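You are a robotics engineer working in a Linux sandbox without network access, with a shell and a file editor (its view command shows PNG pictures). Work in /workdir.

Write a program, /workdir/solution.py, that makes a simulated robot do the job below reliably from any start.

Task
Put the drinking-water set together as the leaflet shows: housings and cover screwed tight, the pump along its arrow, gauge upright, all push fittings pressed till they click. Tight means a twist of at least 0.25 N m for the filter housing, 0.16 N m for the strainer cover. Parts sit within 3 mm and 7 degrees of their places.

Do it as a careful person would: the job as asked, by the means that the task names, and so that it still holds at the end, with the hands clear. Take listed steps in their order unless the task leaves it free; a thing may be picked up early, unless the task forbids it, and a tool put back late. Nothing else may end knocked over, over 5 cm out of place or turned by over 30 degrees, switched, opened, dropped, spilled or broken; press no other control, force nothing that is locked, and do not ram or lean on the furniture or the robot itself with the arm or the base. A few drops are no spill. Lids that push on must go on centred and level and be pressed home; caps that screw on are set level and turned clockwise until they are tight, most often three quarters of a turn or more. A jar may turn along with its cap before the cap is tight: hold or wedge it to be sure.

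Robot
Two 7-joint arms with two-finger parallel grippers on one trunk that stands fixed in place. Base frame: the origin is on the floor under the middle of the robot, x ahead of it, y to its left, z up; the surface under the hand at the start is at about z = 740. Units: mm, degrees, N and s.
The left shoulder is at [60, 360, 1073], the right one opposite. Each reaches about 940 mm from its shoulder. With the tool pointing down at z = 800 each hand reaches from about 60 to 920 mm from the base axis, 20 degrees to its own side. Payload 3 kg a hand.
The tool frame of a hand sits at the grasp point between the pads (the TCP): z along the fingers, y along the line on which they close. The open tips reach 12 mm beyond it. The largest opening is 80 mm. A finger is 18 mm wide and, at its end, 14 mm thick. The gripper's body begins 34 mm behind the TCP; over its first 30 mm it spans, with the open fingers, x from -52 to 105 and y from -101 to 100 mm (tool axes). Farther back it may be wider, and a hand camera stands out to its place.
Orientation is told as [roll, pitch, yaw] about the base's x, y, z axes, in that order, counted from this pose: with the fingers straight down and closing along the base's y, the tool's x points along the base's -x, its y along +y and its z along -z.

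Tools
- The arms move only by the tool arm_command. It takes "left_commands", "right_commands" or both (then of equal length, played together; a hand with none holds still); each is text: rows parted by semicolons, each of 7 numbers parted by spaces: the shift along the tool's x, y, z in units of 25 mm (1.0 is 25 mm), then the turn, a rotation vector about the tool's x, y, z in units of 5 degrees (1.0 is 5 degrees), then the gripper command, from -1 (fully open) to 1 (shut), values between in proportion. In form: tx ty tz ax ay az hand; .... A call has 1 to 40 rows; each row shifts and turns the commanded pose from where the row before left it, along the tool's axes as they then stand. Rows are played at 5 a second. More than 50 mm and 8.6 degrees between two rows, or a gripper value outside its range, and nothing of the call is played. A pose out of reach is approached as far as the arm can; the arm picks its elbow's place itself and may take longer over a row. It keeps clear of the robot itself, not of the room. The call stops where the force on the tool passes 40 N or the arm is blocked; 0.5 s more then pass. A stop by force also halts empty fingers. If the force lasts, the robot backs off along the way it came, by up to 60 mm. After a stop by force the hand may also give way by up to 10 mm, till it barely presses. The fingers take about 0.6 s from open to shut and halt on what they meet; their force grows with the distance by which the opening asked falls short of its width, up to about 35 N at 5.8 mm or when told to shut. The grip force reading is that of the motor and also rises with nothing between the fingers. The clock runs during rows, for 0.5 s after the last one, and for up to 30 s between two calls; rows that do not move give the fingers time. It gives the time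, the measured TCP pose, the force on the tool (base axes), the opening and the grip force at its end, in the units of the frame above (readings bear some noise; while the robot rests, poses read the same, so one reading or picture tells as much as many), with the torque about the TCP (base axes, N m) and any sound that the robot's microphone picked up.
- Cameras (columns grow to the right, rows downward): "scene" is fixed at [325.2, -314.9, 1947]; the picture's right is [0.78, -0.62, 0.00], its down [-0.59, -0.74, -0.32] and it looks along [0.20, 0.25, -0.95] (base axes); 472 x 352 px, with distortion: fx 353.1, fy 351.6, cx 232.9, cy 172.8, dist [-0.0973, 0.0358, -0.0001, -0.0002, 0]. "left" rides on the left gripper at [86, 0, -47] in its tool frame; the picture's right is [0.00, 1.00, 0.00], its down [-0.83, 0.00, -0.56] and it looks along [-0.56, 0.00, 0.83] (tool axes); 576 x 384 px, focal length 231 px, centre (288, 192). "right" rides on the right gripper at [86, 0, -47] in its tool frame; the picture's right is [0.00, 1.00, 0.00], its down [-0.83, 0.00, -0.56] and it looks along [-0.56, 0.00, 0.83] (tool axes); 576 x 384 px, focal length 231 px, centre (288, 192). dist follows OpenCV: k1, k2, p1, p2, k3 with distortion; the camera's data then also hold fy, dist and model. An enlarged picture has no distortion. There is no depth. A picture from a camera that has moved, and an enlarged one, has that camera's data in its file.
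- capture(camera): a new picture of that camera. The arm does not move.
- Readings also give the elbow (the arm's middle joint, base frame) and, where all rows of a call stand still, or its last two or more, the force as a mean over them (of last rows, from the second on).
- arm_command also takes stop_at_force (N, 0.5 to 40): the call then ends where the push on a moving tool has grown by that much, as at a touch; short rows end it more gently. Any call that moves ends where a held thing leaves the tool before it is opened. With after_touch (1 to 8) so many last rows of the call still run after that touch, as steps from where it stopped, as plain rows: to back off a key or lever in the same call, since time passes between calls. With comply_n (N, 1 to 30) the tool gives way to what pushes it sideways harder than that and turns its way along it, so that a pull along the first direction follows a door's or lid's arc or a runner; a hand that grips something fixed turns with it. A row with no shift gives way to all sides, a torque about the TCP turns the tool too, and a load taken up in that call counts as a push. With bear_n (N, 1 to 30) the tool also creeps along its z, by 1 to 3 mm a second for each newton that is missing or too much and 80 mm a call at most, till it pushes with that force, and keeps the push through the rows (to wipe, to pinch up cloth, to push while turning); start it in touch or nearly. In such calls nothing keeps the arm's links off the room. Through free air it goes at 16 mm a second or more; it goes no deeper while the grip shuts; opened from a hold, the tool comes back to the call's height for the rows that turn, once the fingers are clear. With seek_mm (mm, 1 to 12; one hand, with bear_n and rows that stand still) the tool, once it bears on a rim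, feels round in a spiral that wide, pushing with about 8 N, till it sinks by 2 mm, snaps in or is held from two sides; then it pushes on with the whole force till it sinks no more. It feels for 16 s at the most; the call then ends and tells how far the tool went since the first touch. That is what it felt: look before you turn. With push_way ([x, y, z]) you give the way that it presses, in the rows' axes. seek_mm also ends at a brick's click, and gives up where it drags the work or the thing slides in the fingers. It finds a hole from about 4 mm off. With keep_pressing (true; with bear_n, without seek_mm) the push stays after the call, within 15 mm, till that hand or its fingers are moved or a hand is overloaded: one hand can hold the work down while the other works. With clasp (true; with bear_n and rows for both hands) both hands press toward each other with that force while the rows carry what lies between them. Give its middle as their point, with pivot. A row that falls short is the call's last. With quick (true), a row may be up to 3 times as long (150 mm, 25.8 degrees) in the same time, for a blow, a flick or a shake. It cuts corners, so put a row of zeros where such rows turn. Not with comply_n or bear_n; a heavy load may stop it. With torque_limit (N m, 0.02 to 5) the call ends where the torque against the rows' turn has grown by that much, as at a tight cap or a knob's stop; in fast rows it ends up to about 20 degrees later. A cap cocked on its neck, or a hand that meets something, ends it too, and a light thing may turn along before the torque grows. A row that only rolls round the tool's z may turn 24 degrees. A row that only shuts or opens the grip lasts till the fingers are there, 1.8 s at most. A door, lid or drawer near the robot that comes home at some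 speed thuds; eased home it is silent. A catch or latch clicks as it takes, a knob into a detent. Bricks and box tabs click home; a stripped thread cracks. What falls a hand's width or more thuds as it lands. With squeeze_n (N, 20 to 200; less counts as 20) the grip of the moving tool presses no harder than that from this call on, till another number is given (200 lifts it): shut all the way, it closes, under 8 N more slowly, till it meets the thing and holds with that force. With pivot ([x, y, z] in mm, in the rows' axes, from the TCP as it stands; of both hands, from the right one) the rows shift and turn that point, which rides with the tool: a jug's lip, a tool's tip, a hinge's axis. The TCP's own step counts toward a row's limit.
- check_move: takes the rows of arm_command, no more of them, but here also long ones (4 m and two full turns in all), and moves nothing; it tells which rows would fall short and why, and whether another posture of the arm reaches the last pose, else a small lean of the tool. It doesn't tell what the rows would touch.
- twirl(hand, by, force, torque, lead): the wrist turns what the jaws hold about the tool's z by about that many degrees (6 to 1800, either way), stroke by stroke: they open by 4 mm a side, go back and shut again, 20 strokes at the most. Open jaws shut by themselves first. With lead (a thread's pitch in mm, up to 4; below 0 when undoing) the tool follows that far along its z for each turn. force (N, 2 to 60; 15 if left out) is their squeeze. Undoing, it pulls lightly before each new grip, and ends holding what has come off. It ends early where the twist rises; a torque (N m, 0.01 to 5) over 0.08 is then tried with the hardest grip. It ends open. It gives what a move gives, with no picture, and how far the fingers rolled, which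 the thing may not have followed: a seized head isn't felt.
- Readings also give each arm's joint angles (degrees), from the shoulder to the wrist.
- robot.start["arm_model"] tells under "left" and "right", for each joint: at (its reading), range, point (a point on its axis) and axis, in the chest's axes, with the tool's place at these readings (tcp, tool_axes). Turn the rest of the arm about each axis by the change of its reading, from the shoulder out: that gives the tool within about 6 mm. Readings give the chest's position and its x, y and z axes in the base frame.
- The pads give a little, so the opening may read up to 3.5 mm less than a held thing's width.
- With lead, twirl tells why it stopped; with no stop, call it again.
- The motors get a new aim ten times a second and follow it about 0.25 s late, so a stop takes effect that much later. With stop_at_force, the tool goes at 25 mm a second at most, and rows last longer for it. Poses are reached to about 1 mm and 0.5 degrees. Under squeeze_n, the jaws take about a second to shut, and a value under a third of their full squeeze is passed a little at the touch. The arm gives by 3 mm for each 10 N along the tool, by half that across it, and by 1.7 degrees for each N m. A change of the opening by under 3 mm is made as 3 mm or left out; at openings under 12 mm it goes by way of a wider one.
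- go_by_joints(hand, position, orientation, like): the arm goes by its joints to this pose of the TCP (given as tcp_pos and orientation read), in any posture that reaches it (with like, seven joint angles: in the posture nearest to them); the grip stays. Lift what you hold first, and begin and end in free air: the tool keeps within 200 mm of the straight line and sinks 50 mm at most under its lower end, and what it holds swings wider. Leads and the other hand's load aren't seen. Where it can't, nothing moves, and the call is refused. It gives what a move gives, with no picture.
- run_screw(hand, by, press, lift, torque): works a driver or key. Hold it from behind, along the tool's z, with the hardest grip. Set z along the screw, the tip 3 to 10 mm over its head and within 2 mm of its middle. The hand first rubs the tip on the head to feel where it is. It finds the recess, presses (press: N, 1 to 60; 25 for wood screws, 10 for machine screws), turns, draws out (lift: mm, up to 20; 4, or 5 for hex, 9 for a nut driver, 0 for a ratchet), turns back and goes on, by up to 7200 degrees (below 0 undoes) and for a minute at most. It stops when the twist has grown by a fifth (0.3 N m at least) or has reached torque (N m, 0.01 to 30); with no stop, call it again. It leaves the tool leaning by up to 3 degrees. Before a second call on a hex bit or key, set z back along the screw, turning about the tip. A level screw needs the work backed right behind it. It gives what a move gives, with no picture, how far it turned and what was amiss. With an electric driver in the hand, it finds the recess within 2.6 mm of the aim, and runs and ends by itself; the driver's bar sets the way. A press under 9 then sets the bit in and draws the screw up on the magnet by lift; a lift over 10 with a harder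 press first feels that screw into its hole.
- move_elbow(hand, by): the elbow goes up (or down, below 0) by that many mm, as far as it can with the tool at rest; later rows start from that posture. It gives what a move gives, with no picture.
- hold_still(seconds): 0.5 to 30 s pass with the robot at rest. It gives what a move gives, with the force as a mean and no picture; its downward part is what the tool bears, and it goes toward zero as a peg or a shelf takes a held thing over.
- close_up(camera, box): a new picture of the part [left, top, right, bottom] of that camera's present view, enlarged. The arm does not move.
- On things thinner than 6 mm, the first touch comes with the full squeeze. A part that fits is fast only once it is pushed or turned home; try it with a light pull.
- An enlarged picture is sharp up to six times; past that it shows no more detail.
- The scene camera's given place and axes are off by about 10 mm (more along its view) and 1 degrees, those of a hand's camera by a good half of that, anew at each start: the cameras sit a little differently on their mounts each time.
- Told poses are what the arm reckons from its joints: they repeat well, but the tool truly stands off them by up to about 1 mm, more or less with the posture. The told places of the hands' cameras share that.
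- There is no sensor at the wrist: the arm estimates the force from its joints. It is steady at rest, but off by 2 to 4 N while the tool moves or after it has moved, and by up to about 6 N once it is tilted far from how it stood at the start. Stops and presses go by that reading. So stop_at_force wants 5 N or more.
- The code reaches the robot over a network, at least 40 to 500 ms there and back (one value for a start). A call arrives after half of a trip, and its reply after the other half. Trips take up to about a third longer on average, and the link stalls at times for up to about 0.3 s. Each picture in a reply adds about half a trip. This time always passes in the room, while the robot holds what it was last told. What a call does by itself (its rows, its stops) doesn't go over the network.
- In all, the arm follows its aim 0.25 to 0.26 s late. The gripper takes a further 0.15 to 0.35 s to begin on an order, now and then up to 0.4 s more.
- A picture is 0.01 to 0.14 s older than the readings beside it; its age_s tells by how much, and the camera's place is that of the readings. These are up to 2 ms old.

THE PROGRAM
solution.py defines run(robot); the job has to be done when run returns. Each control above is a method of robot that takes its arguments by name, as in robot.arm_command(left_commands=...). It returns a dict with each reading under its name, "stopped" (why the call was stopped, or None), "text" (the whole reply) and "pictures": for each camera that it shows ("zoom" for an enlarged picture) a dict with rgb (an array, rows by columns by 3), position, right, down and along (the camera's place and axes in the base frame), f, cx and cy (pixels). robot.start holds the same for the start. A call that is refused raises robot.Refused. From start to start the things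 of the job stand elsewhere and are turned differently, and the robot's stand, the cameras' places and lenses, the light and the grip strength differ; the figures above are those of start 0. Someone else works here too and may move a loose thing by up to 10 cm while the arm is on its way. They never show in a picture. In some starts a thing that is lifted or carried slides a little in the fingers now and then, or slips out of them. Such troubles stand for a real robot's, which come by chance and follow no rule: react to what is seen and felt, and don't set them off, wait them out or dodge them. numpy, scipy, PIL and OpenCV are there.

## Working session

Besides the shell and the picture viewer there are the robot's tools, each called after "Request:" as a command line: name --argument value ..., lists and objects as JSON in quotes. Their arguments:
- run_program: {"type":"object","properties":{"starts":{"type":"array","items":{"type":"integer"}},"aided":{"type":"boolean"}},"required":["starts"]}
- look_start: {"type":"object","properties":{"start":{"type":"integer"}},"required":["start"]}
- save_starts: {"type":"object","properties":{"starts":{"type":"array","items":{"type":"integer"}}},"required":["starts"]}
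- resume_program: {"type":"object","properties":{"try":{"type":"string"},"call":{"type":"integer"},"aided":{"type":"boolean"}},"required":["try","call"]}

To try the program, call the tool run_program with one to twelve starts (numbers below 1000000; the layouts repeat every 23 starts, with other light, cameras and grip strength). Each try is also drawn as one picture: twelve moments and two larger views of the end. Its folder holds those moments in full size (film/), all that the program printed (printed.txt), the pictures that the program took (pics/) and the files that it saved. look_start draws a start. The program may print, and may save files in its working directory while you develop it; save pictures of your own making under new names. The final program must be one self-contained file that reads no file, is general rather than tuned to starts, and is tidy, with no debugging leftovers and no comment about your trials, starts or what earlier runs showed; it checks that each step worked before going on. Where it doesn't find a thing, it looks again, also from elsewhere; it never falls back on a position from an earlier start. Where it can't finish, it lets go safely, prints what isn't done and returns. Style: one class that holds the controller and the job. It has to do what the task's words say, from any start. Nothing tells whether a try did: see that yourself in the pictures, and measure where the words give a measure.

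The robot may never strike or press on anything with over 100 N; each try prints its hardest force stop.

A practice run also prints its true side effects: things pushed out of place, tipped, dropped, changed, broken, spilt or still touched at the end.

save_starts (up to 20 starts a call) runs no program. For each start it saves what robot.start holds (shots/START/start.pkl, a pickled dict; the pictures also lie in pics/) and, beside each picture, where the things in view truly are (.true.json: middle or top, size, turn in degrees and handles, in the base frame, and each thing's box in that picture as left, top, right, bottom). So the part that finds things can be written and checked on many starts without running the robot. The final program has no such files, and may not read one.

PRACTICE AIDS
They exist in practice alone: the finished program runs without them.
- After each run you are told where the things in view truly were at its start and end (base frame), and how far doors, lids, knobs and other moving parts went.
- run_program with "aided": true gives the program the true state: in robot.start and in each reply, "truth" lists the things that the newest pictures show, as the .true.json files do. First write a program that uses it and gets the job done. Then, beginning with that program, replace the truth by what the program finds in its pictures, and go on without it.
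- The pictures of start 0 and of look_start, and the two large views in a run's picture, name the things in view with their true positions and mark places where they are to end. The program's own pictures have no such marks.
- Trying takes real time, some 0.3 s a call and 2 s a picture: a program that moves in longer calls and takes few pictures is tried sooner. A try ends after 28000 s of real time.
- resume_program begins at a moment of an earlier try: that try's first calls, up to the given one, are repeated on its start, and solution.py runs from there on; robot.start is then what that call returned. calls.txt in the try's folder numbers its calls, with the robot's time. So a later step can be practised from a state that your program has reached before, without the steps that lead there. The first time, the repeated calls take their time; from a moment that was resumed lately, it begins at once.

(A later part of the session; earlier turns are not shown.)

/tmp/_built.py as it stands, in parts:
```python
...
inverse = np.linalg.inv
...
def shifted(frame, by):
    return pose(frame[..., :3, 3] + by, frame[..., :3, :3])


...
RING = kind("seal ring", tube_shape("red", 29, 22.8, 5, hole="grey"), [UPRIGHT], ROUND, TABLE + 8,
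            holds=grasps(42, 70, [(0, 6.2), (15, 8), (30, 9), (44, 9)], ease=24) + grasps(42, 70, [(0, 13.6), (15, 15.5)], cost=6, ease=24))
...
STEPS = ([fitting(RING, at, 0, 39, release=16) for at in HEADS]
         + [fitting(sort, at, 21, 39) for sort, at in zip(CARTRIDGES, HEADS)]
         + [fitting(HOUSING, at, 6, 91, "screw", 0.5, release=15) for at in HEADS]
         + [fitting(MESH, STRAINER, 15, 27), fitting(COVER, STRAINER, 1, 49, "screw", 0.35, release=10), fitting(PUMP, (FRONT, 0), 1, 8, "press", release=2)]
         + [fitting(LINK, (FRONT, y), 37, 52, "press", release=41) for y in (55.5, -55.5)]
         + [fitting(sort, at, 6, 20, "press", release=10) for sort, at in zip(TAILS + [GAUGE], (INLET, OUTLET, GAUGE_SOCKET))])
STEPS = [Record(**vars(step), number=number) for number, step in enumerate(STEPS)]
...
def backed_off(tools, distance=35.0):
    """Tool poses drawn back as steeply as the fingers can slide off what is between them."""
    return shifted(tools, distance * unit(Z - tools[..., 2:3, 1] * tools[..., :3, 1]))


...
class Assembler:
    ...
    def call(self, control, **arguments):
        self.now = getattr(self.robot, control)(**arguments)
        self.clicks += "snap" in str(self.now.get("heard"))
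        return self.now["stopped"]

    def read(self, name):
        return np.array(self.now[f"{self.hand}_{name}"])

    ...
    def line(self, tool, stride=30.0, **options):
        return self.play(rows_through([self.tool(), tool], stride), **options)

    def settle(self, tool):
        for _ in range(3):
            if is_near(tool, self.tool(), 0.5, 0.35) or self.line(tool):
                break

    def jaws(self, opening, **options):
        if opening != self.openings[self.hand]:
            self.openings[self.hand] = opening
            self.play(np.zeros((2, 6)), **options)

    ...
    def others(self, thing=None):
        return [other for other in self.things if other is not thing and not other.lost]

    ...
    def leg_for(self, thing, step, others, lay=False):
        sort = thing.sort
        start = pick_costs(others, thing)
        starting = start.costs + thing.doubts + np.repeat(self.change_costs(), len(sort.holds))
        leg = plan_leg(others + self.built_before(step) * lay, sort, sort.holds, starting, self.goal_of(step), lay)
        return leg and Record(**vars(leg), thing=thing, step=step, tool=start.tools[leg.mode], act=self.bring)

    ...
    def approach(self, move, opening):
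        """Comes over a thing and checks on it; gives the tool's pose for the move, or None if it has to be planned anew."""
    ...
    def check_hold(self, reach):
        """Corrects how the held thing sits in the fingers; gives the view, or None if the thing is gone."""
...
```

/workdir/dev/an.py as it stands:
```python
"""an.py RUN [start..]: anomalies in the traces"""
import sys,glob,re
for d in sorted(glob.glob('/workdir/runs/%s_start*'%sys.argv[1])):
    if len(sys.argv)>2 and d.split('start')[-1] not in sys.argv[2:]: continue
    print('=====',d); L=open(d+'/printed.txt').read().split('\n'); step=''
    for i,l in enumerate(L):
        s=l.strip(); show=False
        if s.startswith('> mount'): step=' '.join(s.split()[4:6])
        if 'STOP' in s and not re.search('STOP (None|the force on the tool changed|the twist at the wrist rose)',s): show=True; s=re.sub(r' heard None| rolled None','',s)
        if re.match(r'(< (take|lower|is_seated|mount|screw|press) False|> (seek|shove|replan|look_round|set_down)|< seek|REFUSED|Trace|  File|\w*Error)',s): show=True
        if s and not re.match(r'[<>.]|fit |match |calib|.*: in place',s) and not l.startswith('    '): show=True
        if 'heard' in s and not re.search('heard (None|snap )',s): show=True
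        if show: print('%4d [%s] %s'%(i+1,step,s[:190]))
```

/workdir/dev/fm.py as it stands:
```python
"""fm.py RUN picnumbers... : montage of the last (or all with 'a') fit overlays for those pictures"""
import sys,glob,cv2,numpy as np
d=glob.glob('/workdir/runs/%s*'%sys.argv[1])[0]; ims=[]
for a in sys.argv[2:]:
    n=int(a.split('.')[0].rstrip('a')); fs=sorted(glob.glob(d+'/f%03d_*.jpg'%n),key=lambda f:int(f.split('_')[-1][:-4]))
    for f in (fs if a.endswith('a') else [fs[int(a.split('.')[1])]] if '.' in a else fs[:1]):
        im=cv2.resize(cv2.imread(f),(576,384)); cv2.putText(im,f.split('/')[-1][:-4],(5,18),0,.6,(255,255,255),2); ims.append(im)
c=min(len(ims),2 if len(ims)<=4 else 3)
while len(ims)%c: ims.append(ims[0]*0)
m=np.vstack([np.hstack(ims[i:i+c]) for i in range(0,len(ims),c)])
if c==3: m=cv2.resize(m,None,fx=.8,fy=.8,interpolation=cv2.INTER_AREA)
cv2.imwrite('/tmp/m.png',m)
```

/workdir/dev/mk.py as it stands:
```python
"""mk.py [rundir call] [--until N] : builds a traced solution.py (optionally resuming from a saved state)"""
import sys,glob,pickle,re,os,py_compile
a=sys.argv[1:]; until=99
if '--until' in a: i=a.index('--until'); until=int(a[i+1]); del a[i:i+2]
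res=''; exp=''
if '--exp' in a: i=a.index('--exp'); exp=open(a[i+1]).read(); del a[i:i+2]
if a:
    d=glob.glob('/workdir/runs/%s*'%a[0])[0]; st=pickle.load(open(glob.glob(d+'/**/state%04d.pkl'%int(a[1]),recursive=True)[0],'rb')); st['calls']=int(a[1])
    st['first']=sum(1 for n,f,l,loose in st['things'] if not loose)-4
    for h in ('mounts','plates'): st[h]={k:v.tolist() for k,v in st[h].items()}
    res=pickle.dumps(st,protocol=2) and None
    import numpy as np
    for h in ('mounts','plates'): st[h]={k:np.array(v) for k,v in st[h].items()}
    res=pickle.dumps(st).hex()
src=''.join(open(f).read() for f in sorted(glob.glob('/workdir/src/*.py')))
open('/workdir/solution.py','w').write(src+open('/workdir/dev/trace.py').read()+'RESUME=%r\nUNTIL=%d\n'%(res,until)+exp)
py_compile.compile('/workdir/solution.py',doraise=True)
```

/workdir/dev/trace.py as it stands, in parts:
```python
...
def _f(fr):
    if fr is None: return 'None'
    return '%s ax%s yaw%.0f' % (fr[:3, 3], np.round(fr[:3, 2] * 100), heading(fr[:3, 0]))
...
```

View /workdir/runs/035_start12/film.png

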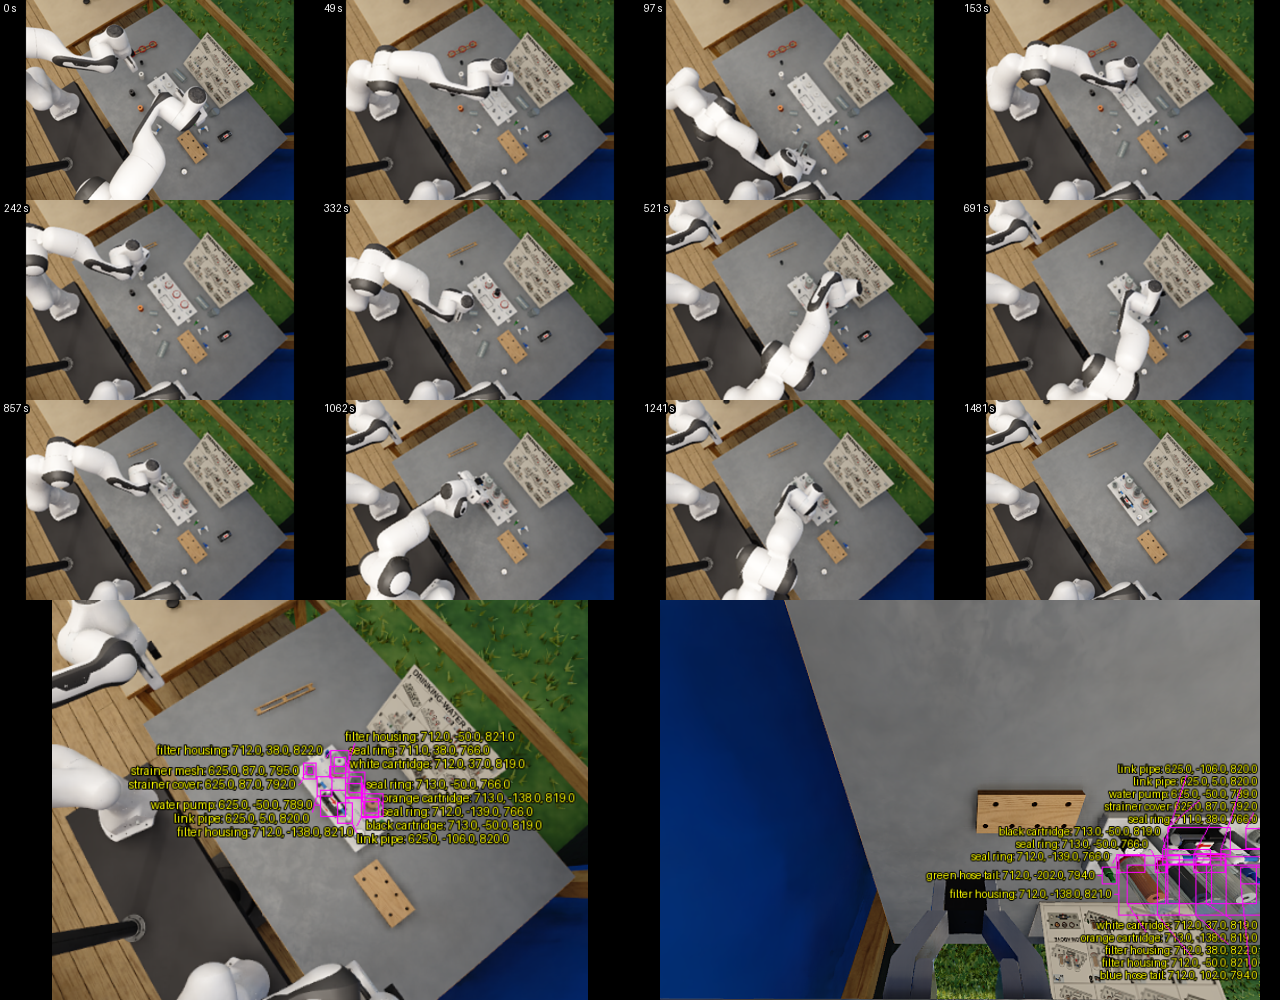

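```bash
cd /workdir && cut -c1-200 runs/035_start5/printed.txt | sed -n '20,135p'
```

```text
  match filter housing 0.64 0.32 True [ 635.2 -338.5  767.6] ax[100.  -1.  -0.] yaw179
  match filter housing 0.60 0.31 True [ 805.3 -434.6  767.9] ax[-98.  18.  -0.] yaw-9
  match strainer cover 0.83 0.29 True [732.6 317.4 760.6] ax[-88. -47.  -0.] yaw27
< survey {'left': (array([-2.6,  1.6,  7.8]), array([-0.1,  0.2, -0.4]), '[670.5  50.1 763.8] ax[  0.  -0. 100.] yaw0'), 'right': (array([ -3.5,   1.1, -11.9]), array([ 0. , -0.3,  0.2]), '[670.4  49.
    base plate [670.4  49.5 763.6] ax[  0.   0. 100.] yaw-0
    leaflet [890.   63.3 740.2] ax[50. -2. 87.] yaw-3
    board [ 582.2 -289.3  740.4] ax[ -0.   0. 100.] yaw-0
    seal ring [567.7 483.1 747.9] ax[ -0.   0. 100.] yaw21
    seal ring [657.  472.1 748. ] ax[  0.   0. 100.] yaw-25
    seal ring [746.4 461.1 747.8] ax[  0.  -0. 100.] yaw-6
    rack [655.9 472.7 740.6] ax[ -0.  -0. 100.] yaw173
    pump [ 445.3 -165.5  739.7] ax[  0.  -0. 100.] yaw-169
    black cartridge [499.    2.2 740.2] ax[ -0.   0. 100.] yaw8
    orange cartridge [493.9 209.9 740.1] ax[ -0.  -0. 100.] yaw24
    link pipe [ 775.1 -202.4  748.4] ax[-100.   -4.   -0.] yaw8
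    link pipe [802.9 -55.7 748. ] ax[100.  -1.  -0.] yaw159
    blue hose tail [512.9 -41.7 749. ] ax[ 12. -99.   0.] yaw-82
    green hose tail [ 481.1 -418.5  749.1] ax[ -10. -100.   -0.] yaw79
    gauge [ 852.1 -226.3  740.5] ax[  0.  -0. 100.] yaw44
    white cartridge [473.8 324.7 740.3] ax[  0.  -0. 100.] yaw0
    strainer mesh [848.9 365.  740.1] ax[ -0.  -0. 100.] yaw35
    filter housing [840.6 480.8 767.9] ax[   8. -100.   -1.] yaw95
    filter housing [ 635.2 -338.5  767.6] ax[100.  -1.  -0.] yaw179
    filter housing [ 805.3 -434.6  767.9] ax[-98.  18.  -0.] yaw-9
    strainer cover [732.6 317.4 760.6] ax[-88. -47.  -0.] yaw27
> bring t=57 c=32 link pipe right 18h>18h mode 37 cost 11.3 last False from [802.9 -55.7 748. ] ax[100.  -1.  -0.] yaw159 to [ 429.8 -326.9  748. ] ax[-50.  87.   0.] yaw121
    fit pic16  score 0.69 n341 [-1.8  0.8  0.3 -0.   0.  -0.5]
    . arm_command {'squeeze_n': 200} c=40 tcp [825.2 -54.6 756.7] F [ 0.  -0.3 -0.4] w 69.5 heard None rolled None STOP None
  < take True [801.1 -54.7 748.3] ax[100.  -1.  -0.] yaw176 w 69.5
  fit pic17  score 0.64 n284 [-0.1 -0.5  0.1 -0.2 -0.  -0. ]
  fit pic17  score 0.65 n286 [-0.1 -0.5  0.1 -0.3 -0.  -0.1]
    . arm_command {'stop_at_force': 7} c=48 tcp [ 417.9 -306.2  756.9] F [-0.4  0.1  1.3] w 69.5 heard None rolled None STOP the force on the tool changed by as much as was 
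  < lower True off [-0.2 -0.5  0.4] F [-0.4  0.1  1.3]
< bring False
> mount t=108 c=51 0 seal ring
  > bring t=108 c=51 seal ring left 0>0 mode 0 cost 3.0 last True from [657.  472.1 748. ] ax[  0.   0. 100.] yaw-25 to [712.6 137.4 779.4] ax[  0.   0. 100.] yaw-60
      fit pic18  score 0.80 n200 [-0.4 -0.2 -0.1  0.  -0.1  0. ]
      . arm_command {'squeeze_n': 200} c=61 tcp [656.9 471.7 754.3] F [ 0.1 -0.6 -0.6] w 42.3 heard None rolled None STOP None
    < take True [656.6 471.8 747.8] ax[ -0.  -0. 100.] yaw-25 w 42.3
    fit pic19  score 0.49 n182 [-1.3 -0.5 -0.3 -0.   1.  -0. ]
    fit pic19  score 0.48 n182 [-1.2 -0.5 -0.4 -0.   1.1 -0.1]
    fit pic19 plate score 0.51 n271 [-1.  -1.   0.   0.   0.   0.1]
    < lower True off [ 0.5 -0.6 -3.9] F [-0.2  1.1 -1. ]
      fit pic20  score 0.65 n124 [-0.8  0.2 -0.5 -0.1 -0.3  0. ]
    < is_seated True [-1.8 -0.9 -0.5]
  < bring True
< mount True
seal ring: in place
> mount t=143 c=74 1 seal ring
  > bring t=143 c=74 seal ring left 0>0 mode 0 cost 2.3 last True from [746.4 461.1 747.8] ax[  0.  -0. 100.] yaw-6 to [712.4  49.4 779.5] ax[  0.   0. 100.] yaw-75
      fit pic21  score 0.78 n200 [-1.  -1.5 -0.4  0.  -0.  -0. ]
      . arm_command {'squeeze_n': 200} c=83 tcp [745.3 459.4 754.1] F [-1.2 -0.1 -0.3] w 41.8 heard None rolled None STOP None
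    < take True [745.4 459.6 747.5] ax[ -0.  -0. 100.] yaw-6 w 41.7
    fit pic22  score 0.11 n181 [0.3 0.  0.6 0.  0.1 0. ]
    fit pic22  score 0.22 n189 [  0.3   0.3 -11.   -0.1  -0.1  -0.1]
the seal ring has slipped out
    > seek t=163 c=88 seal ring
looking for the seal ring
      > look_round t=163 c=88 [712.3  48.  740. ]
      match seal ring 0.50 0.65 True [746.6 465.6 748.1] ax[ -0.   0. 100.] yaw4
      match seal ring 0.53 0.64 True [747.6 479.9 740.1] ax[  0.   0. 100.] yaw10
    < seek False [746.6 465.6 748.1] ax[ -0.   0. 100.] yaw4
  < bring False
  > bring t=174 c=94 seal ring left 0>0 mode 0 cost 2.3 last True from [567.7 483.1 747.9] ax[ -0.   0. 100.] yaw21 to [712.4  49.4 779.5] ax[  0.   0. 100.] yaw-75
      fit pic25  score 0.82 n199 [-0.4  0.  -0.2  0.  -0.1  0. ]
      . arm_command {'squeeze_n': 200} c=104 tcp [567.2 483.  753.9] F [-0.6 -1.  -0.4] w 41.8 heard None rolled None STOP None
    < take True [567.3 483.2 747.8] ax[ -0.  -0. 100.] yaw21 w 41.7
    fit pic26  score 0.12 n185 [-0.4  0.8 -0.8 -0.   0.   0. ]
    fit pic26  score 0.24 n181 [ -1.2   0.6 -10.5  -0.1  -3.9   0.1]
the seal ring has slipped out
    > seek t=195 c=109 seal ring
looking for the seal ring
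      > look_round t=195 c=109 [713.   49.1 740. ]
      match seal ring 0.14 0.65 True [745.8 465.  748.1] ax[ -0.   0. 100.] yaw0
      match seal ring 0.16 0.64 True [746.9 479.2 740.1] ax[  0.   0. 100.] yaw-2
    < seek False [745.8 465.  748.1] ax[ -0.   0. 100.] yaw0
  < bring False
  > bring t=207 c=115 filter housing left 0>0 mode 8 cost 8.7 last False from [840.6 480.8 767.9] ax[   8. -100.   -1.] yaw95 to [435.5 -56.2 767.5] ax[-87.  50.   0.] yaw150
      fit pic29  score 0.44 n587 [ 1.1 -0.2  1.2 -0.  -0.  -0.9]
      fit pic29  score 0.39 n587 [ 1.   2.  -0.   0.2  0.  -0.6]
      . arm_command {'squeeze_n': 200} c=124 tcp [846. 430. 769.] F [ 0.5 -1.7  0.7] w 54.2 heard None rolled None STOP None
    < take True [842.5 480.7 769. ] ax[   7. -100.   -1.] yaw92 w 54.2
    fit pic30  score 0.41 n411 [ 0.1 -0.4  0.5  0.   0.6  0.4]
    fit pic30  score 0.44 n404 [ 0.5 -0.5 -0.5  0.  -0.1  0. ]
      . arm_command {'stop_at_force': 7} c=133 tcp [391.6 -31.2 769.7] F [0.7 0.  0.8] w 54.2 heard None rolled None STOP the force on the tool changed by as much as was 
    < lower True off [ 0.4 -0.1  1.5] F [0.7 0.  0.8]
  < bring False
  > bring t=243 c=136 strainer mesh left 15h>15h mode 3 cost 5.7 last False from [848.9 365.  740.1] ax[ -0.  -0. 100.] yaw35 to [590. 360. 740.] ax[ -0.  -0. 100.] yaw165
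      fit pic31  score 0.62 n117 [-1.3 -0.6  0.1 -0.1  0.1 -0. ]
      . arm_command {'squeeze_n': 20} c=147 tcp [847.2 364.1 768.5] F [0.1 0.5 0.3] w 22.1 heard None rolled None STOP None
    < take True [847.5 364.3 740.2] ax[  0.   0. 100.] yaw35 w 22.1
    fit pic32  score 0.49 n77 [-0.8 -0.6  0.1 -0.1 -0.8 -0. ]
    fit pic32  score 0.51 n79 [-2.5 -0.4  2.8 -0.2 -3.2 -0.1]
      . arm_command {'stop_at_force': 7} c=154 tcp [589.7 360.9 768.5] F [-1.3  0.4  1.1] w 22.1 heard None rolled None STOP the force on the tool changed by as much as was 
    < lower True off [-0.2  0.2 -0.1] F [-1.3  0.4  1.1]
  < bring False
  > bring t=277 c=157 strainer cover left 0>0 mode 9 cost 7.4 last False from [732.6 317.4 760.6] ax[-88. -47.  -0.] yaw27 to [750. 302. 760.] ax[  0. 100.   0.] yaw90
      fit pic33  score 0.52 n382 [ 0.4 -0.4  0.3  0.1 -0.1 -0.1]
      fit pic33  score 0.36 n382 [ 1.7  0.2 -0.1 -0.1  0.2 -0. ]
      . arm_command {'squeeze_n': 200} c=169 tcp [707.7 304.  761.7] F [-0.1 -0.1 -0.7] w 38.2 heard None rolled None STOP None
    < take True [733.  316.9 760.9] ax[-89. -46.  -0.] yaw29 w 38.2
    fit pic34  score 0.52 n337 [-1.4 -0.4  0.3  0.   0.1  0.2]
    fit pic34  score 0.50 n339 [-2.  -0.4  1.  -0.2 -0.6  0.3]
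      . arm_command {'stop_at_force': 7} c=176 tcp [751.3 332.1 761.5] F [0.2 0.1 0.7] w 38.2 heard None rolled None STOP the force on the tool changed by as much as was 
    < lower True off [0.9 0.3 0.3] F [0.2 0.1 0.7]
  < bring False
  > bring t=312 c=179 strainer cover left 48h>42l mode 4 cost 7.3 last False from [750. 302. 760.] ax[  0. 100.   0.] yaw90 to [670. 330. 740.] ax[ -0.  -0. 100.] yaw-150
      fit pic35  score 0.30 n355 [ 0.2  2.3  0.5  0.  -0.   0.4]
      fit pic35  score 0.26 n348 [ 0.1  0.3  0.3  0.1 -0.  -0.2]
      . arm_command {'squeeze_n': 200} c=193 tcp [749.8 345.8 760.8] F [ 0.6  1.7 -1.4] w 39.4 heard None rolled None STOP None
    < take True [750.4 304.3 760.4] ax[ -1. 100.   0.] yaw86 w 39.4
    fit pic36  score 0.59 n323 [ 1.4 -0.5  1.7 -0.4 -0.1  0.4]
    fit pic36  score 0.59 n321 [ 1.3 -0.5  1.8 -0.6  0.3  0.4]
      . arm_command {'stop_at_force': 7} c=202 tcp [670.4 329.4 783.5] F [0.3 0.3 0.4] w 39.4 heard None rolled None STOP the force on the tool changed by as much as was 
    < lower True off [-0.2 -0.4 -0.1] F [0.3 0.3 0.4]
  < bring False
```

```bash
cd /workdir && ls runs/035_start12 | head -20; sed -n '315,322p' runs/035_start12/calls.txt | cut -c1-600; sed -n '663,670p' runs/035_start12/calls.txt | cut -c1-400
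```

```text
calls.txt
f016_1.jpg
f016_2.jpg
f017_3.jpg
f017_4.jpg
f018_5.jpg
f019_6.jpg
f019_7.jpg
f022_8.jpg
f023_10.jpg
f023_9.jpg
f024_11.jpg
f024_12.jpg
f024_13.jpg
f025_14.jpg
f026_15.jpg
f027_16.jpg
f027_17.jpg
f027_18.jpg
f028_19.jpg
315 473.9 s arm_command
316 474.6 s arm_command
317 475.4 s arm_command
318 481.5 s twirl
319 482.6 s arm_command
320 485.0 s arm_command
321 486.0 s arm_command
322 488.4 s go_by_joints
663 1107.8 s arm_command
664 1109.6 s arm_command
665 1112.1 s go_by_joints
666 1114.4 s go_by_joints
667 1117.6 s arm_command
668 1119.0 s arm_command
669 1120.1 s arm_command
670 1120.9 s arm_command
```

```bash
cd /workdir && cut -c1-200 runs/035_start2/printed.txt | sed -n '151,160p;301,312p;398,426p'; echo; cut -c1-200 runs/035_start7/printed.txt | sed -n '60,68p;192,200p;273,282p;318,340p;380,392p;434,440p'
```

```text
> mount t=334 c=220 6 filter housing
  > bring t=334 c=220 filter housing right 48h>42l mode 28 cost 3.0 last True from [435.5   3.7 767.5] ax[-87.  50.   0.] yaw146 to [711.9  38.1 779.3] ax[  0.   0. 100.] yaw45
      fit pic38  score 0.46 n597 [-2.5 -4.2  1.7  0.   0.  -0.1]
      fit pic38  score 0.36 n597 [-0.6 -5.2  1.5 -0.1 -0.1 -0.1]
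    < take False [432.9  -0.5 769.2] ax[-86.  50.   0.] yaw159 w 79.9
  < bring False
  > bring t=343 c=225 filter housing right 48h>42l mode 28 cost 2.2 last True from [432.9  -0.5 769.2] ax[-86.  50.   0.] yaw159 to [711.9  38.1 779.3] ax[  0.   0. 100.] yaw45
      fit pic39  score 0.46 n596 [ 0.  -0.1  0.2  0.   0.  -0. ]
      fit pic39  score 0.37 n597 [ 1.9 -1.3  0.2 -0.1 -0.1 -0.1]
      . arm_command {'squeeze_n': 200} c=233 tcp [359.2  42.4 769.6] F [-0.9 -1.3 -1.1] w 55.6 heard None rolled None STOP None
  > bring t=1103 c=581 link pipe right 42h>48l mode 30 cost 5.1 last True from [ 870.5 -385.3  748.3] ax[-92.  39.   0.] yaw144 to [624.9   5.8 805.6] ax[  0.   0. 100.] yaw-0
      fit pic58  score 0.68 n343 [-2.   1.   0.8  0.   0.1 -0. ]
      . arm_command {'squeeze_n': 200} c=594 tcp [ 842.6 -373.7  758.2] F [-0.3 -1.9 -1.1] w 69.7 heard None rolled None STOP None
    < take True [ 868.5 -384.3  749.1] ax[-92.  39.   0.] yaw171 w 69.7
    . arm_command {} c=596 tcp [ 842.3 -372.9  936.8] F [-0.5 -2.1 -2.3] w 0.0 heard thud rolled None STOP the held thing left the tool; the commanded pose
the hand met something
  < lower True off [-0.8 -0.  -1.9] F [ 0.5 -2.3  1.9]
  > bring t=1139 c=603 link pipe right 34h>56l mode 32 cost 5.9 last True from [ 728.  -403.6  748.6] ax[68. 73. -0.] yaw-167 to [624.9   5.8 805.6] ax[  0.   0. 100.] yaw-0
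      fit pic59  score 0.67 n350 [ 0.3  1.4  0.2  0.1 -0.1 -0.1]
      . arm_command {'squeeze_n': 200} c=615 tcp [ 747.1 -381.4  757.9] F [-0.7 -1.6 -0.8] w 69.7 heard None rolled None STOP None
    < take True [ 728.2 -402.2  748.7] ax[68. 73.  0.] yaw59 w 69.7
    REFUSED go_by_joints it found no way there; nothing moved
  > bring t=1416 c=776 gauge right 0>0 mode 144 cost 0.5 last True from [ 678.7 -470.3  740.5] ax[  0.  -0. 100.] yaw124 to [ 624.4 -189.7  774.8] ax[  0.   0. 100.] yaw-0
      fit pic85  score 0.72 n325 [-1.1  1.1  1.8 -0.1 -0.1 -5.1]
      fit pic85  score 0.73 n325 [ 0.2 -0.   0.3 -0.1 -0.1 -0.5]
      . arm_command {'squeeze_n': 200} c=788 tcp [ 678.  -469.1  776.2] F [ 0.1 -1.4 -0.8] w 0.0 heard None rolled None STOP None
    < take False [ 677.9 -469.3  742.7] ax[ -0.   0. 100.] yaw118 w 58.3
  < bring False
  > bring t=1439 c=790 gauge right 0>0 mode 146 cost 0.7 last True from [ 677.9 -469.3  742.7] ax[ -0.   0. 100.] yaw118 to [ 624.4 -189.7  774.8] ax[  0.   0. 100.] yaw-0
      fit pic86  score 0.04 n326 [ 5.4  0.8 -0.2 -0.  -0.  -0.1]
      fit pic86  score 0.05 n326 [ 0.   0.2 -0.  -0.  -0.  -0. ]
      > seek t=1442 c=793 gauge
looking for the gauge
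        > look_round t=1442 c=793 [ 677.9 -469.3  740. ]
        match gauge 0.42 0.48 True [ 675.7 -516.4  742.9] ax[  9. -82.  57.] yaw-84
      < seek False [ 675.7 -516.4  742.9] ax[  9. -82.  57.] yaw-84
    < take False [ 675.7 -516.4  742.9] ax[  9. -82.  57.] yaw-84 w 79.9
  < bring False
  > bring t=1452 c=799 gauge right 5l>50h mode 233 cost 4.1 last True from [ 675.7 -516.4  742.9] ax[  9. -82.  57.] yaw-84 to [ 624.4 -189.7  774.8] ax[  0.   0. 100.] yaw-0
      fit pic89  score 0.57 n290 [-0.9  0.5  0.2  0.2  0.   1.6]
      fit pic89  score 0.58 n290 [ 0.  -0.   0.1  0.2  0.  -0.1]
      . arm_command {'squeeze_n': 200} c=808 tcp [ 678.2 -544.3  763.1] F [-0.4 -0.8 -0.5] w 36.9 heard None rolled None STOP None
    < take True [ 674.3 -515.9  743.4] ax[ 11. -82.  57.] yaw-82 w 36.9
    fit pic90  score 0.49 n236 [-0.3  0.7 -0.3  0.  -1.2  0.1]
    fit pic90  score 0.65 n237 [-3.6  0.6  2.2 -0.  -2.2 -0.1]
    fit pic90 plate score 0.52 n50 [-1.1 -0.6 -0.2 -0.  -0.   0. ]
    < lower True off [-0.1 -0.3 -2.3] F [-1.1 -2.3 -0.2]
      fit pic91  score 0.73 n278 [-0.  -0.1  0.4 -0.  -0.1  0. ]
      fit pic91  score 0.80 n280 [ 0.  -0.   0.  -0.  -0.2 -0.8]
    < is_seated False [-1.  -0.7  1.2]
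  < bring False

  > bring t=101 c=55 seal ring left 15h>15h mode 3 cost 2.5 last True from [582.8 379.1 747.4] ax[ -0.   0. 100.] yaw4 to [711.9 -50.3 779.6] ax[  0.   0. 100.] yaw15
      fit pic19  score 0.82 n201 [ 0.5 -0.  -0.4  0.  -0.1  0. ]
      . arm_command {'squeeze_n': 200} c=61 tcp [583.4 379.1 755.2] F [ 2.2 -1.6  1.3] w 42.1 heard None rolled None STOP None
    < take True [583.3 379.1 746.9] ax[ -0.   0. 100.] yaw4 w 42.1
    fit pic20  score 0.33 n180 [ 1.2  0.2  1.8 -0.  -0.8 -0. ]
    fit pic20  score 0.60 n187 [-2.4 -0.3  7.6  0.2 -0.3  0.1]
    > replan_held t=118 c=66 grip off [ 0.3 -0.3  8.3] [-0.2  0.3 -0.1]
    < replan_held True
    fit pic21  score 0.57 n187 [-0.3  0.1 -0.2  0.  -0.2  0. ]
> mount t=618 c=324 8 filter housing
  > bring t=618 c=324 filter housing right 29hr>25h mode 45 cost 13.6 last False from [ 895.4 -250.2  767.2] ax[ 37. -93.  -0.] yaw111 to [364.5 136.3 767.5] ax[ 87. -50.   0.] yaw-27
      fit pic43  score 0.38 n562 [ 0.   0.4 -0.1 -0.1 -0.1  1.3]
      fit pic43  score 0.47 n574 [0.1 2.5 1.7 0.2 0.1 1.6]
    < take False [ 935.7 -344.7  768.4] ax[-40.  92.   1.] yaw113 w 65.5
  < bring False
  > bring t=626 c=329 filter housing right 29lr>65h mode 37 cost 10.9 last True from [ 935.7 -344.7  768.4] ax[-40.  92.   1.] yaw113 to [ 711.8 -138.3  778.6] ax[  0.   0. 100.] yaw105
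      fit pic44  score 0.48 n597 [-1.2 -0.3 -0.9 -0.3 -0.1 -0.7]
      fit pic44  score 0.43 n597 [-0.4 -2.3 -0.7 -0.2 -0.1 -0.6]
      fit pic53  score 0.56 n579 [-0.9  0.3 -0.9  0.1  0.6 -0.2]
      fit pic53  score 0.42 n578 [-0.4  0.1 -1.4 -0.1 -0.1 -0.5]
      . arm_command {'squeeze_n': 200} c=558 tcp [ 756.2 -299.1  786.5] F [-1.7 -1.3 11.1] w 73.7 heard None rolled None STOP None
    < take True [ 755.8 -299.2  739. ] ax[  1.   0. 100.] yaw-33 w 73.7
    fit pic54  score 0.29 n528 [-0.4  0.2  2.4  0.6 -0.7 -0.4]
    fit pic54  score 0.42 n530 [ 0.5  0.2  3.4  1.4 -4.1 -2.6]
    > replan_held t=1132 c=563 grip off [ 0.8 -0.3  4.8] [-1.4  4.1  2.6]
    < replan_held True
    fit pic55  score 0.44 n531 [-0.1 -0.2 -0.   0.1  0.1 -0.2]
    fit pic55  score 0.44 n531 [-0.1 -0.2 -0.   0.1  0.1 -0.2]
link pipe: in place
> mount t=1222 c=624 13 link pipe
  > bring t=1222 c=624 link pipe right 34h>56l mode 32 cost 5.8 last True from [480.9 -65.6 748.3] ax[ 99. -15.  -0.] yaw123 to [ 624.9 -105.7  804.8] ax[  0.   0. 100.] yaw-0
      fit pic62  score 0.72 n337 [-0.2  0.2  0.6 -0.1 -0.2 -0.1]
      . arm_command {'squeeze_n': 200} c=634 tcp [508.2 -69.6 758.3] F [-0.8 -0.6  0.2] w 69.4 heard None rolled None STOP None
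    < take True [480.7 -65.4 748.9] ax[ 99. -15.   0.] yaw-9 w 69.4
    REFUSED go_by_joints it found no way there; nothing moved
    REFUSED go_by_joints it found no way there; nothing moved
there is no way for the arm
  < lower True off [ 0.  -0.1 -0.4] F [-1.3 -1.   5.4]
  > bring t=1257 c=648 link pipe right 16h>40l mode 28 cost 2.5 last True from [483.3 -80.1 742.4] ax[83. -0. 56.] yaw-0 to [ 624.9 -105.7  804.8] ax[  0.   0. 100.] yaw-0
      fit pic63  score 0.30 n320 [-2.3 -0.   0.2 -0.   0.  -1.3]
      . arm_command {'squeeze_n': 200} c=659 tcp [499.2 -80.8 765.5] F [ 0.4 -0.1  0.7] w 67.5 heard None rolled None STOP None
    < take True [481.  -79.7 742.6] ax[83. -2. 56.] yaw-2 w 67.5
    fit pic64  score 0.27 n309 [-0.7 -0.3 -1.2  0.  -0.6  0.1]
    fit pic64  score 0.38 n319 [-7.9 -0.4  7.  -0.  11.5  0.7]
    > replan_held t=1278 c=665 grip off [-10.3   0.3  -2. ] [  0.  -11.5  -0.7]
    < replan_held True
    REFUSED go_by_joints it found no way there; nothing moved
    REFUSED go_by_joints it found no way there; nothing moved
there is no way for the arm
  < lower True off [-0.3 -0.3 -2.7] F [0.5 0.7 0.5]
  > bring t=1295 c=676 link pipe right 12h>40l mode 28 cost 2.5 last True from [483.8  -0.2 740.1] ax[79. -0. 62.] yaw-1 to [ 624.9 -105.7  804.8] ax[  0.   0. 100.] yaw-0
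  > bring t=1384 c=742 blue hose tail left 18l>72h mode 9 cost 6.7 last True from [ 428.8 -168.   749.1] ax[ 66. -75.   0.] yaw-51 to [712.  101.7 773.6] ax[  0.   0. 100.] yaw-105
      fit pic74  score 0.60 n331 [-0.2  0.6 -0.5 -0.1 -0.1  0.4]
      . arm_command {'squeeze_n': 200} c=756 tcp [ 443.6 -185.   756.7] F [-0.5 -0.6 -0.7] w 0.0 heard None rolled None STOP None
    < take False [ 428.5 -167.5  748.6] ax[ 66. -75.   0.] yaw-50 w 40.2
  < bring False
  > bring t=1407 c=758 blue hose tail left 0>0 mode 14 cost 7.2 last False from [ 428.5 -167.5  748.6] ax[ 66. -75.   0.] yaw-50 to [509.6 241.8 749. ] ax[ 87. -50.   0.] yaw-30
      fit pic75  score 0.00 n338 [-0.2 -0.1 -0.   0.   0.  -0.5]
      > seek t=1415 c=761 blue hose tail
looking for the blue hose tail
        > look_round t=1415 c=761 [ 428.5 -167.5  740. ]
        match blue hose tail 0.71 0.53 True [ 357.6 -119.2  749. ] ax[ 71. -70.  -0.] yaw135
      < seek False [ 357.6 -119.2  749. ] ax[ 71. -70.  -0.] yaw135
    < take False [ 357.6 -119.2  749. ] ax[ 71. -70.  -0.] yaw135 w 80.0
  > bring t=1534 c=837 gauge right 0>0 mode 140 cost 3.4 last True from [ 657.4 -260.4  740.9] ax[  0.   0. 100.] yaw-93 to [ 624.8 -190.2  773.8] ax[  0.   0. 100.] yaw-0
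      fit pic86  score 0.73 n325 [-0.9 -0.1  0.6 -0.1 -0.   1.2]
      fit pic86  score 0.79 n325 [-0.   0.   0.1  0.  -0.  -0.7]
    < take False [ 656.5 -260.5  741.6] ax[  0.   0. 100.] yaw-66 w 58.5
  < bring False
  > bring t=1539 c=842 gauge right 0>0 mode 156 cost 15.5 last False from [ 656.5 -260.5  741.6] ax[  0.   0. 100.] yaw-66 to [480.  80. 740.] ax[  0.   0. 100.] yaw-30
      fit pic87  score 0.72 n325 [ 0.6  0.5 -0.4 -0.   0.1 -2.8]
```

```bash
cd /workdir
cat > /tmp/e1.py <<'EOF'
def experiment(s):
    ring=[t for t in s.things if t.sort is RING and t.loose][-1]
    print(_f(ring.frame))
    for w,z in ((42,6.2),(42,6.2),(36,6.2),(42,3.5),(36,13.6),(28,13.6),(20,13.6)):
        leg=s.leg_for(ring,STEPS[1],s.others(ring))
        tool=s.approach(leg,70)
        if tool is None: continue
        tool[2,3]=748+z
        s.line(backed_off(tool)); s.settle(backed_off(tool)); s.line(tool,5,stop_at_force=9); s.settle(tool)
        s.jaws(w,squeeze_n=200)
        print('TRY',w,z,s.tool()[:3,3],'w',s.read('grip_width'),'ff',s.read('finger_force'))
        grip=inverse(ring.frame)@s.tool(); f0=ring.frame
        s.held=Record(thing=ring,grip=grip,width=s.read('grip_width'))
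        s.line(shifted(s.tool(),15*Z),5)
        for k in range(3):
            v=s.check_hold(25)
            print('   t',s.now['time'],v is not None,'grip off',(s.held.grip-grip)[:3,3],'ff',s.read('finger_force'),s.read('grip_width'))
            if k==0: s.line(shifted(s.tool(),30*Z))
            if k==1: s.call('hold_still',seconds=8)
        s.line(shifted(s.tool(),-43*Z),5,stop_at_force=7)
        s.jaws(70); s.held=None; ring.frame=f0
        s.line(shifted(s.tool(),60*Z))
EOF
python3 dev/mk.py 035_start5 74 --exp /tmp/e1.py
```

```text
(no output)
```

Request:
resume_program --try "035_start5" --call 74

```text
start 5: the program ran to its end; ended at 364 s after 132 calls; force stops 0; side effects: none; picture: runs/036_start5/film.png
truly, at the start (base frame, mm): seal ring middle [567.0, 483.0, 750.0], turned -97.0 degrees; white cartridge middle [473.0, 324.0, 775.0], turned -73.0 degrees; seal ring middle [657.0, 472.0, 750.0], turned -97.0 degrees; black cartridge middle [498.0, 3.0, 775.0], turned -108.0 degrees; seal ring middle [746.0, 461.0, 750.0], turned -97.0 degrees; orange cartridge middle [493.0, 210.0, 775.0], turned -170.0 degrees; strainer mesh middle [848.0, 364.0, 757.0], turned 148.0 degrees; filter housing middle [686.0, -338.0, 768.0], turned -147.0 degrees; filter housing middle [752.0, -422.0, 768.0], turned -11.0 degrees; filter housing middle [846.0, 428.0, 768.0], turned 6.0 degrees; strainer cover middle [708.0, 305.0, 760.0], turned 28.0 degrees; water pump middle [445.0, -165.0, 765.0], turned 101.0 degrees; link pipe middle [820.0, -55.0, 748.0], turned 89.0 degrees; blue hose tail middle [515.0, -64.0, 749.0], turned 8.0 degrees; link pipe middle [755.0, -202.0, 748.0], turned -88.0 degrees; green hose tail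 middle [479.0, -440.0, 749.0], turned -6.0 degrees
truly, at the end (base frame, mm): seal ring middle [568.0, 483.0, 750.0], turned -97.0 degrees; white cartridge middle [473.0, 324.0, 775.0], turned -73.0 degrees; seal ring middle [711.0, 137.0, 766.0], turned -147.0 degrees; black cartridge middle [498.0, 3.0, 775.0], turned -108.0 degrees; seal ring middle [743.0, 462.0, 750.0], turned -114.0 degrees; orange cartridge middle [493.0, 210.0, 775.0], turned -170.0 degrees; strainer mesh middle [848.0, 364.0, 757.0], turned 148.0 degrees; filter housing middle [686.0, -338.0, 768.0], turned -147.0 degrees; filter housing middle [752.0, -422.0, 768.0], turned -11.0 degrees; filter housing middle [846.0, 428.0, 768.0], turned 6.0 degrees; strainer cover middle [708.0, 305.0, 760.0], turned 28.0 degrees; water pump middle [445.0, -165.0, 765.0], turned 101.0 degrees; link pipe middle [420.0, -310.0, 748.0], turned -150.0 degrees; blue hose tail middle [515.0, -64.0, 749.0], turned 8.0 degrees; link pipe middle [755.0, -202.0, 748.0], turned -88.0 degrees; green hose tail middle [479.0, -440.0, 749.0], turned -6.0 degrees
4 -0.4 -1.2  0.2  2.4 -0. ]
   t 260.1 False grip off [-1.   0.2  7.3] ff 0.1 41.7
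. arm_command {'stop_at_force': 7} c=145 tcp [745.8 460.4 765.2] F [-0.4 -0.5  0.4] w 41.7 heard None rolled None STOP the force on the tool changed by as much as was 
fit pic17  score 0.81 n199 [-0.3  0.3 -0.3 -0.   0.1  0. ]
. arm_command {'squeeze_n': 200} c=158 tcp [745.5 461.3 761.3] F [ 0.4 -0.9  0.2] w 36.4 heard None rolled None STOP None
TRY 36 13.6 [745.5 461.3 761.3] w 36.4 ff 2.2
fit pic18  score 0.60 n182 [-0.2 -1.  -0.5 -0.  -0.2 -0.1]
fit pic18  score 0.60 n182 [-0.2 -1.  -0.5  0.1 -0.2 -0.2]
   t 283.2 True grip off [ 0.3 -1.  -0.4] ff 2.5 36.4
fit pic19  score 0.57 n182 [-0.4 -0.6  0.5  0.  -0.3 -0.1]
fit pic19  score 0.53 n183 [-1.5 -0.6  2.1  0.1  3.2 -0.1]
   t 284.7 True grip off [ 0.6 -1.6  0.1] ff 1.8 36.4
fit pic20  score 0.58 n182 [-0.2  0.2  0.  -0.1 -0.1 -0. ]
fit pic20  score 0.54 n183 [-1.2  0.2  1.5 -0.1  3.5  0. ]
   t 293.9 True grip off [ 0.7 -1.4  0.2] ff 2.2 36.4
fit pic21  score 0.79 n200 [ 0.4  0.1  0.4  0.  -0.1 -0. ]
. arm_command {'squeeze_n': 200} c=178 tcp [745.8 461.4 761.5] F [-0.8 -0.8  0.2] w 29.8 heard None rolled None STOP None
TRY 28 13.6 [745.8 461.4 761.5] w 29.8 ff 6.0
fit pic22  score 0.43 n188 [ 2.  -0.4 -1.1  0.2 -0.8  0.2]
fit pic22  score 0.56 n188 [ 4.4 -0.  -2.6  0.9  0.1  1.4]
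   t 316.9 True grip off [ 4.4  0.2 -2.6] ff 6.4 29.8
fit pic23  score 0.54 n189 [ 0.  -0.3  0.1  0.1 -0.1  0.1]
fit pic23  score 0.54 n189 [-0.  -0.3  0.1  0.3 -0.1  0.1]
   t 318.4 True grip off [ 4.5  0.5 -2.5] ff 6.0 29.8
fit pic24  score 0.54 n188 [-0.2  0.2 -0.3  0.  -0.   0. ]
fit pic24  score 0.54 n187 [-0.2  0.2 -0.3  0.  -0.   0.1]
   t 327.5 True grip off [ 4.3  0.3 -2.8] ff 6.4 29.8
fit pic25  score 0.79 n200 [-3.2  0.7 -0.1  0.  -0.   0. ]
. arm_command {'squeeze_n': 200} c=197 tcp [742.3 462.1 760.8] F [ 0.7 -0.5  0.5] w 25.8 heard None rolled None STOP None
TRY 20 13.6 [742.3 462.1 760.8] w 25.8 ff 33.9
fit pic26  score 0.44 n179 [ 1.1  0.5 -0.8  0.2  0.2  0.8]
fit pic26  score 0.52 n180 [ 2.6  0.3 -2.   0.5  1.1  1.4]
   t 347.1 True grip off [ 2.7 -0.2 -2. ] ff 33.9 25.8
fit pic27  score 0.53 n181 [ 0.1 -0.  -0.1  0.  -0.   0.1]
fit pic27  score 0.53 n181 [ 0.1 -0.1 -0.2  0.   0.   0.1]
   t 348.6 True grip off [ 2.7 -0.1 -2.1] ff 34.2 25.8
fit pic28  score 0.52 n181 [ 0.1 -0.  -0.1 -0.   0.  -0. ]
fit pic28  score 0.52 n181 [ 0.1 -0.  -0.1 -0.1  0.  -0. ]
   t 357.8 True grip off [ 2.8 -0.1 -2.2] ff 34.6 25.8
cpu 4 calls 206
```

```bash
cd /workdir && grep -E "TRY|   t " runs/036_start5/printed.txt; python3 dev/fm.py 036 2 3 4 10 11 12 18 22.1 26.1
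```

```text
TRY 42 6.2 [746.2 460.5 754.4] w 42.2 ff 2.1
   t 154.1 True grip off [-0.4  0.4  5.5] ff 1.0 42.0
   t 155.6 True grip off [0.1 0.9 5.7] ff 1.0 42.0
   t 164.8 True grip off [-0.   0.9  5.6] ff 1.0 42.0
TRY 42 6.2 [745.8 459.1 753.5] w 40.5 ff 1.9
   t 184.5 True grip off [0.3 1.5 0.4] ff 1.4 40.5
   t 185.9 True grip off [-0.2  1.8 -0.4] ff 1.2 40.5
   t 195.0 True grip off [0.3 1.6 0.4] ff 1.1 40.5
TRY 36 6.2 [745.3 460.  754.2] w 35.7 ff 2.1
   t 215.6 True grip off [ 0.  -1.3 -0.6] ff 2.1 35.7
   t 216.9 True grip off [ 0.3 -0.9 -0.7] ff 2.4 35.7
   t 226.1 True grip off [ 0.8 -0.9 -0.4] ff 2.5 35.7
TRY 42 3.5 [746.  460.5 752.1] w 42.3 ff 2.1
   t 249.6 True grip off [-1.   0.2  7.3] ff 1.0 42.0
   t 250.9 False grip off [-1.   0.2  7.3] ff 0.0 41.7
   t 260.1 False grip off [-1.   0.2  7.3] ff 0.1 41.7
TRY 36 13.6 [745.5 461.3 761.3] w 36.4 ff 2.2
   t 283.2 True grip off [ 0.3 -1.  -0.4] ff 2.5 36.4
   t 284.7 True grip off [ 0.6 -1.6  0.1] ff 1.8 36.4
   t 293.9 True grip off [ 0.7 -1.4  0.2] ff 2.2 36.4
TRY 28 13.6 [745.8 461.4 761.5] w 29.8 ff 6.0
   t 316.9 True grip off [ 4.4  0.2 -2.6] ff 6.4 29.8
   t 318.4 True grip off [ 4.5  0.5 -2.5] ff 6.0 29.8
   t 327.5 True grip off [ 4.3  0.3 -2.8] ff 6.4 29.8
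TRY 20 13.6 [742.3 462.1 760.8] w 25.8 ff 33.9
   t 347.1 True grip off [ 2.7 -0.2 -2. ] ff 33.9 25.8
   t 348.6 True grip off [ 2.7 -0.1 -2.1] ff 34.2 25.8
   t 357.8 True grip off [ 2.8 -0.1 -2.2] ff 34.6 25.8
```

View /tmp/m.png

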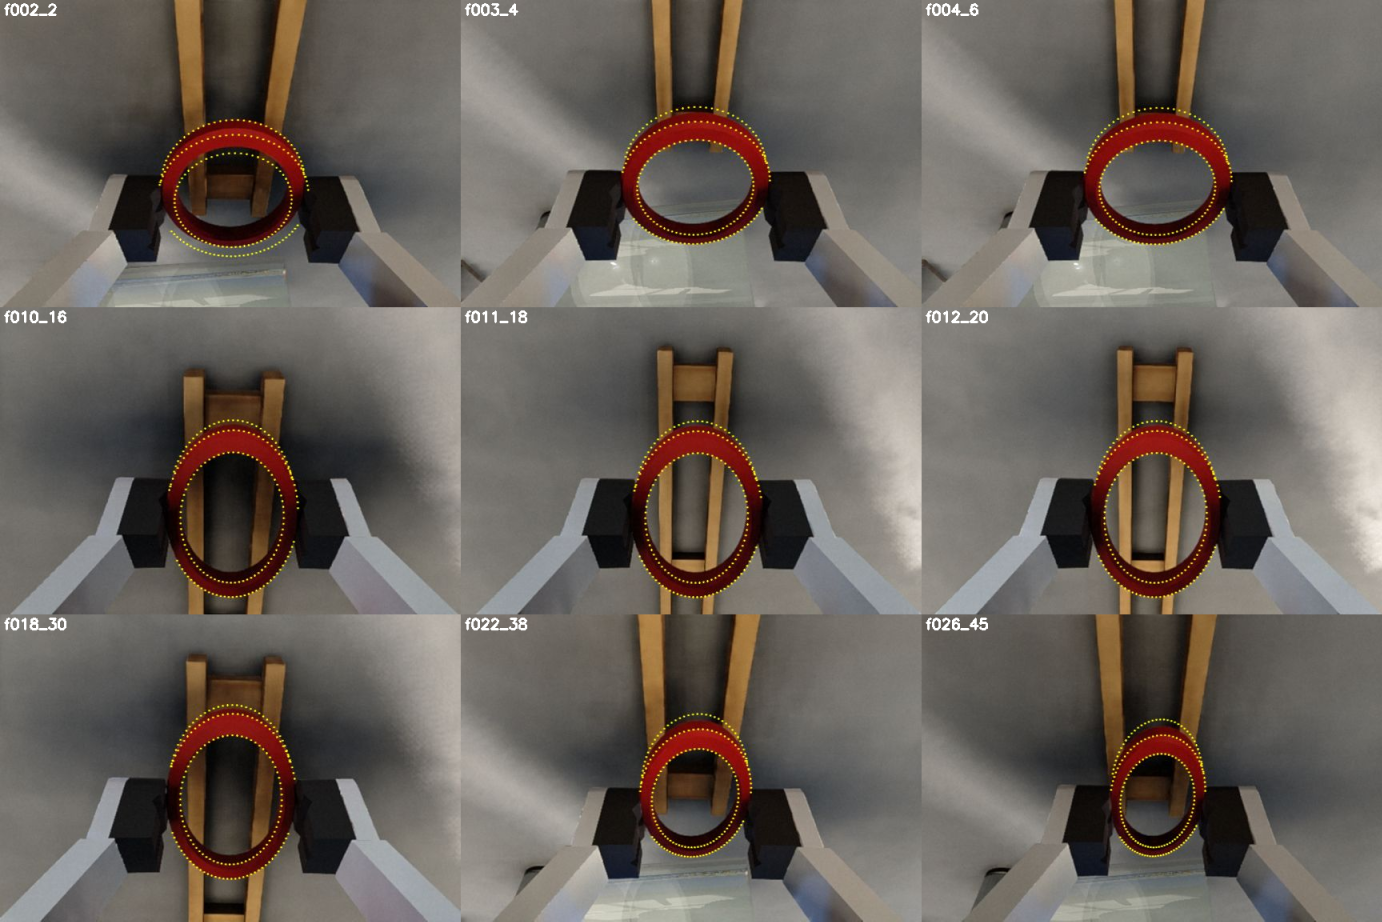

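```bash
cd /workdir
ls runs/035_start12/*.pkl | tr '\n' ' '; cat > /tmp/e1.py <<'EOF'
def experiment(s):
    s.hand='right'
    print(s.now['text'])
    for k in range(3):
        t0=s.tool()
        s.call('twirl',hand='right',by=200.0,force=30,torque=0.5,lead=3.0)
        print(s.now['text'])
        s.openings['right']=0; s.jaws(72.0)
        s.line(t0)
EOF
python3 dev/mk.py 035_start12 256 --exp /tmp/e1.py
```

```text
runs/035_start12/state0032.pkl runs/035_start12/state0054.pkl runs/035_start12/state0104.pkl runs/035_start12/state0129.pkl runs/035_start12/state0154.pkl runs/035_start12/state0209.pkl runs/035_start12/state0231.pkl runs/035_start12/state0256.pkl runs/035_start12/state0320.pkl runs/035_start12/state0390.pkl runs/035_start12/state0461.pkl runs/035_start12/state0485.pkl runs/035_start12/state0575.pkl runs/035_start12/state0608.pkl runs/035_start12/state0649.pkl runs/035_start12/state0812.pkl runs/035_start12/state0871.pkl runs/035_start12/state0909.pkl 
```

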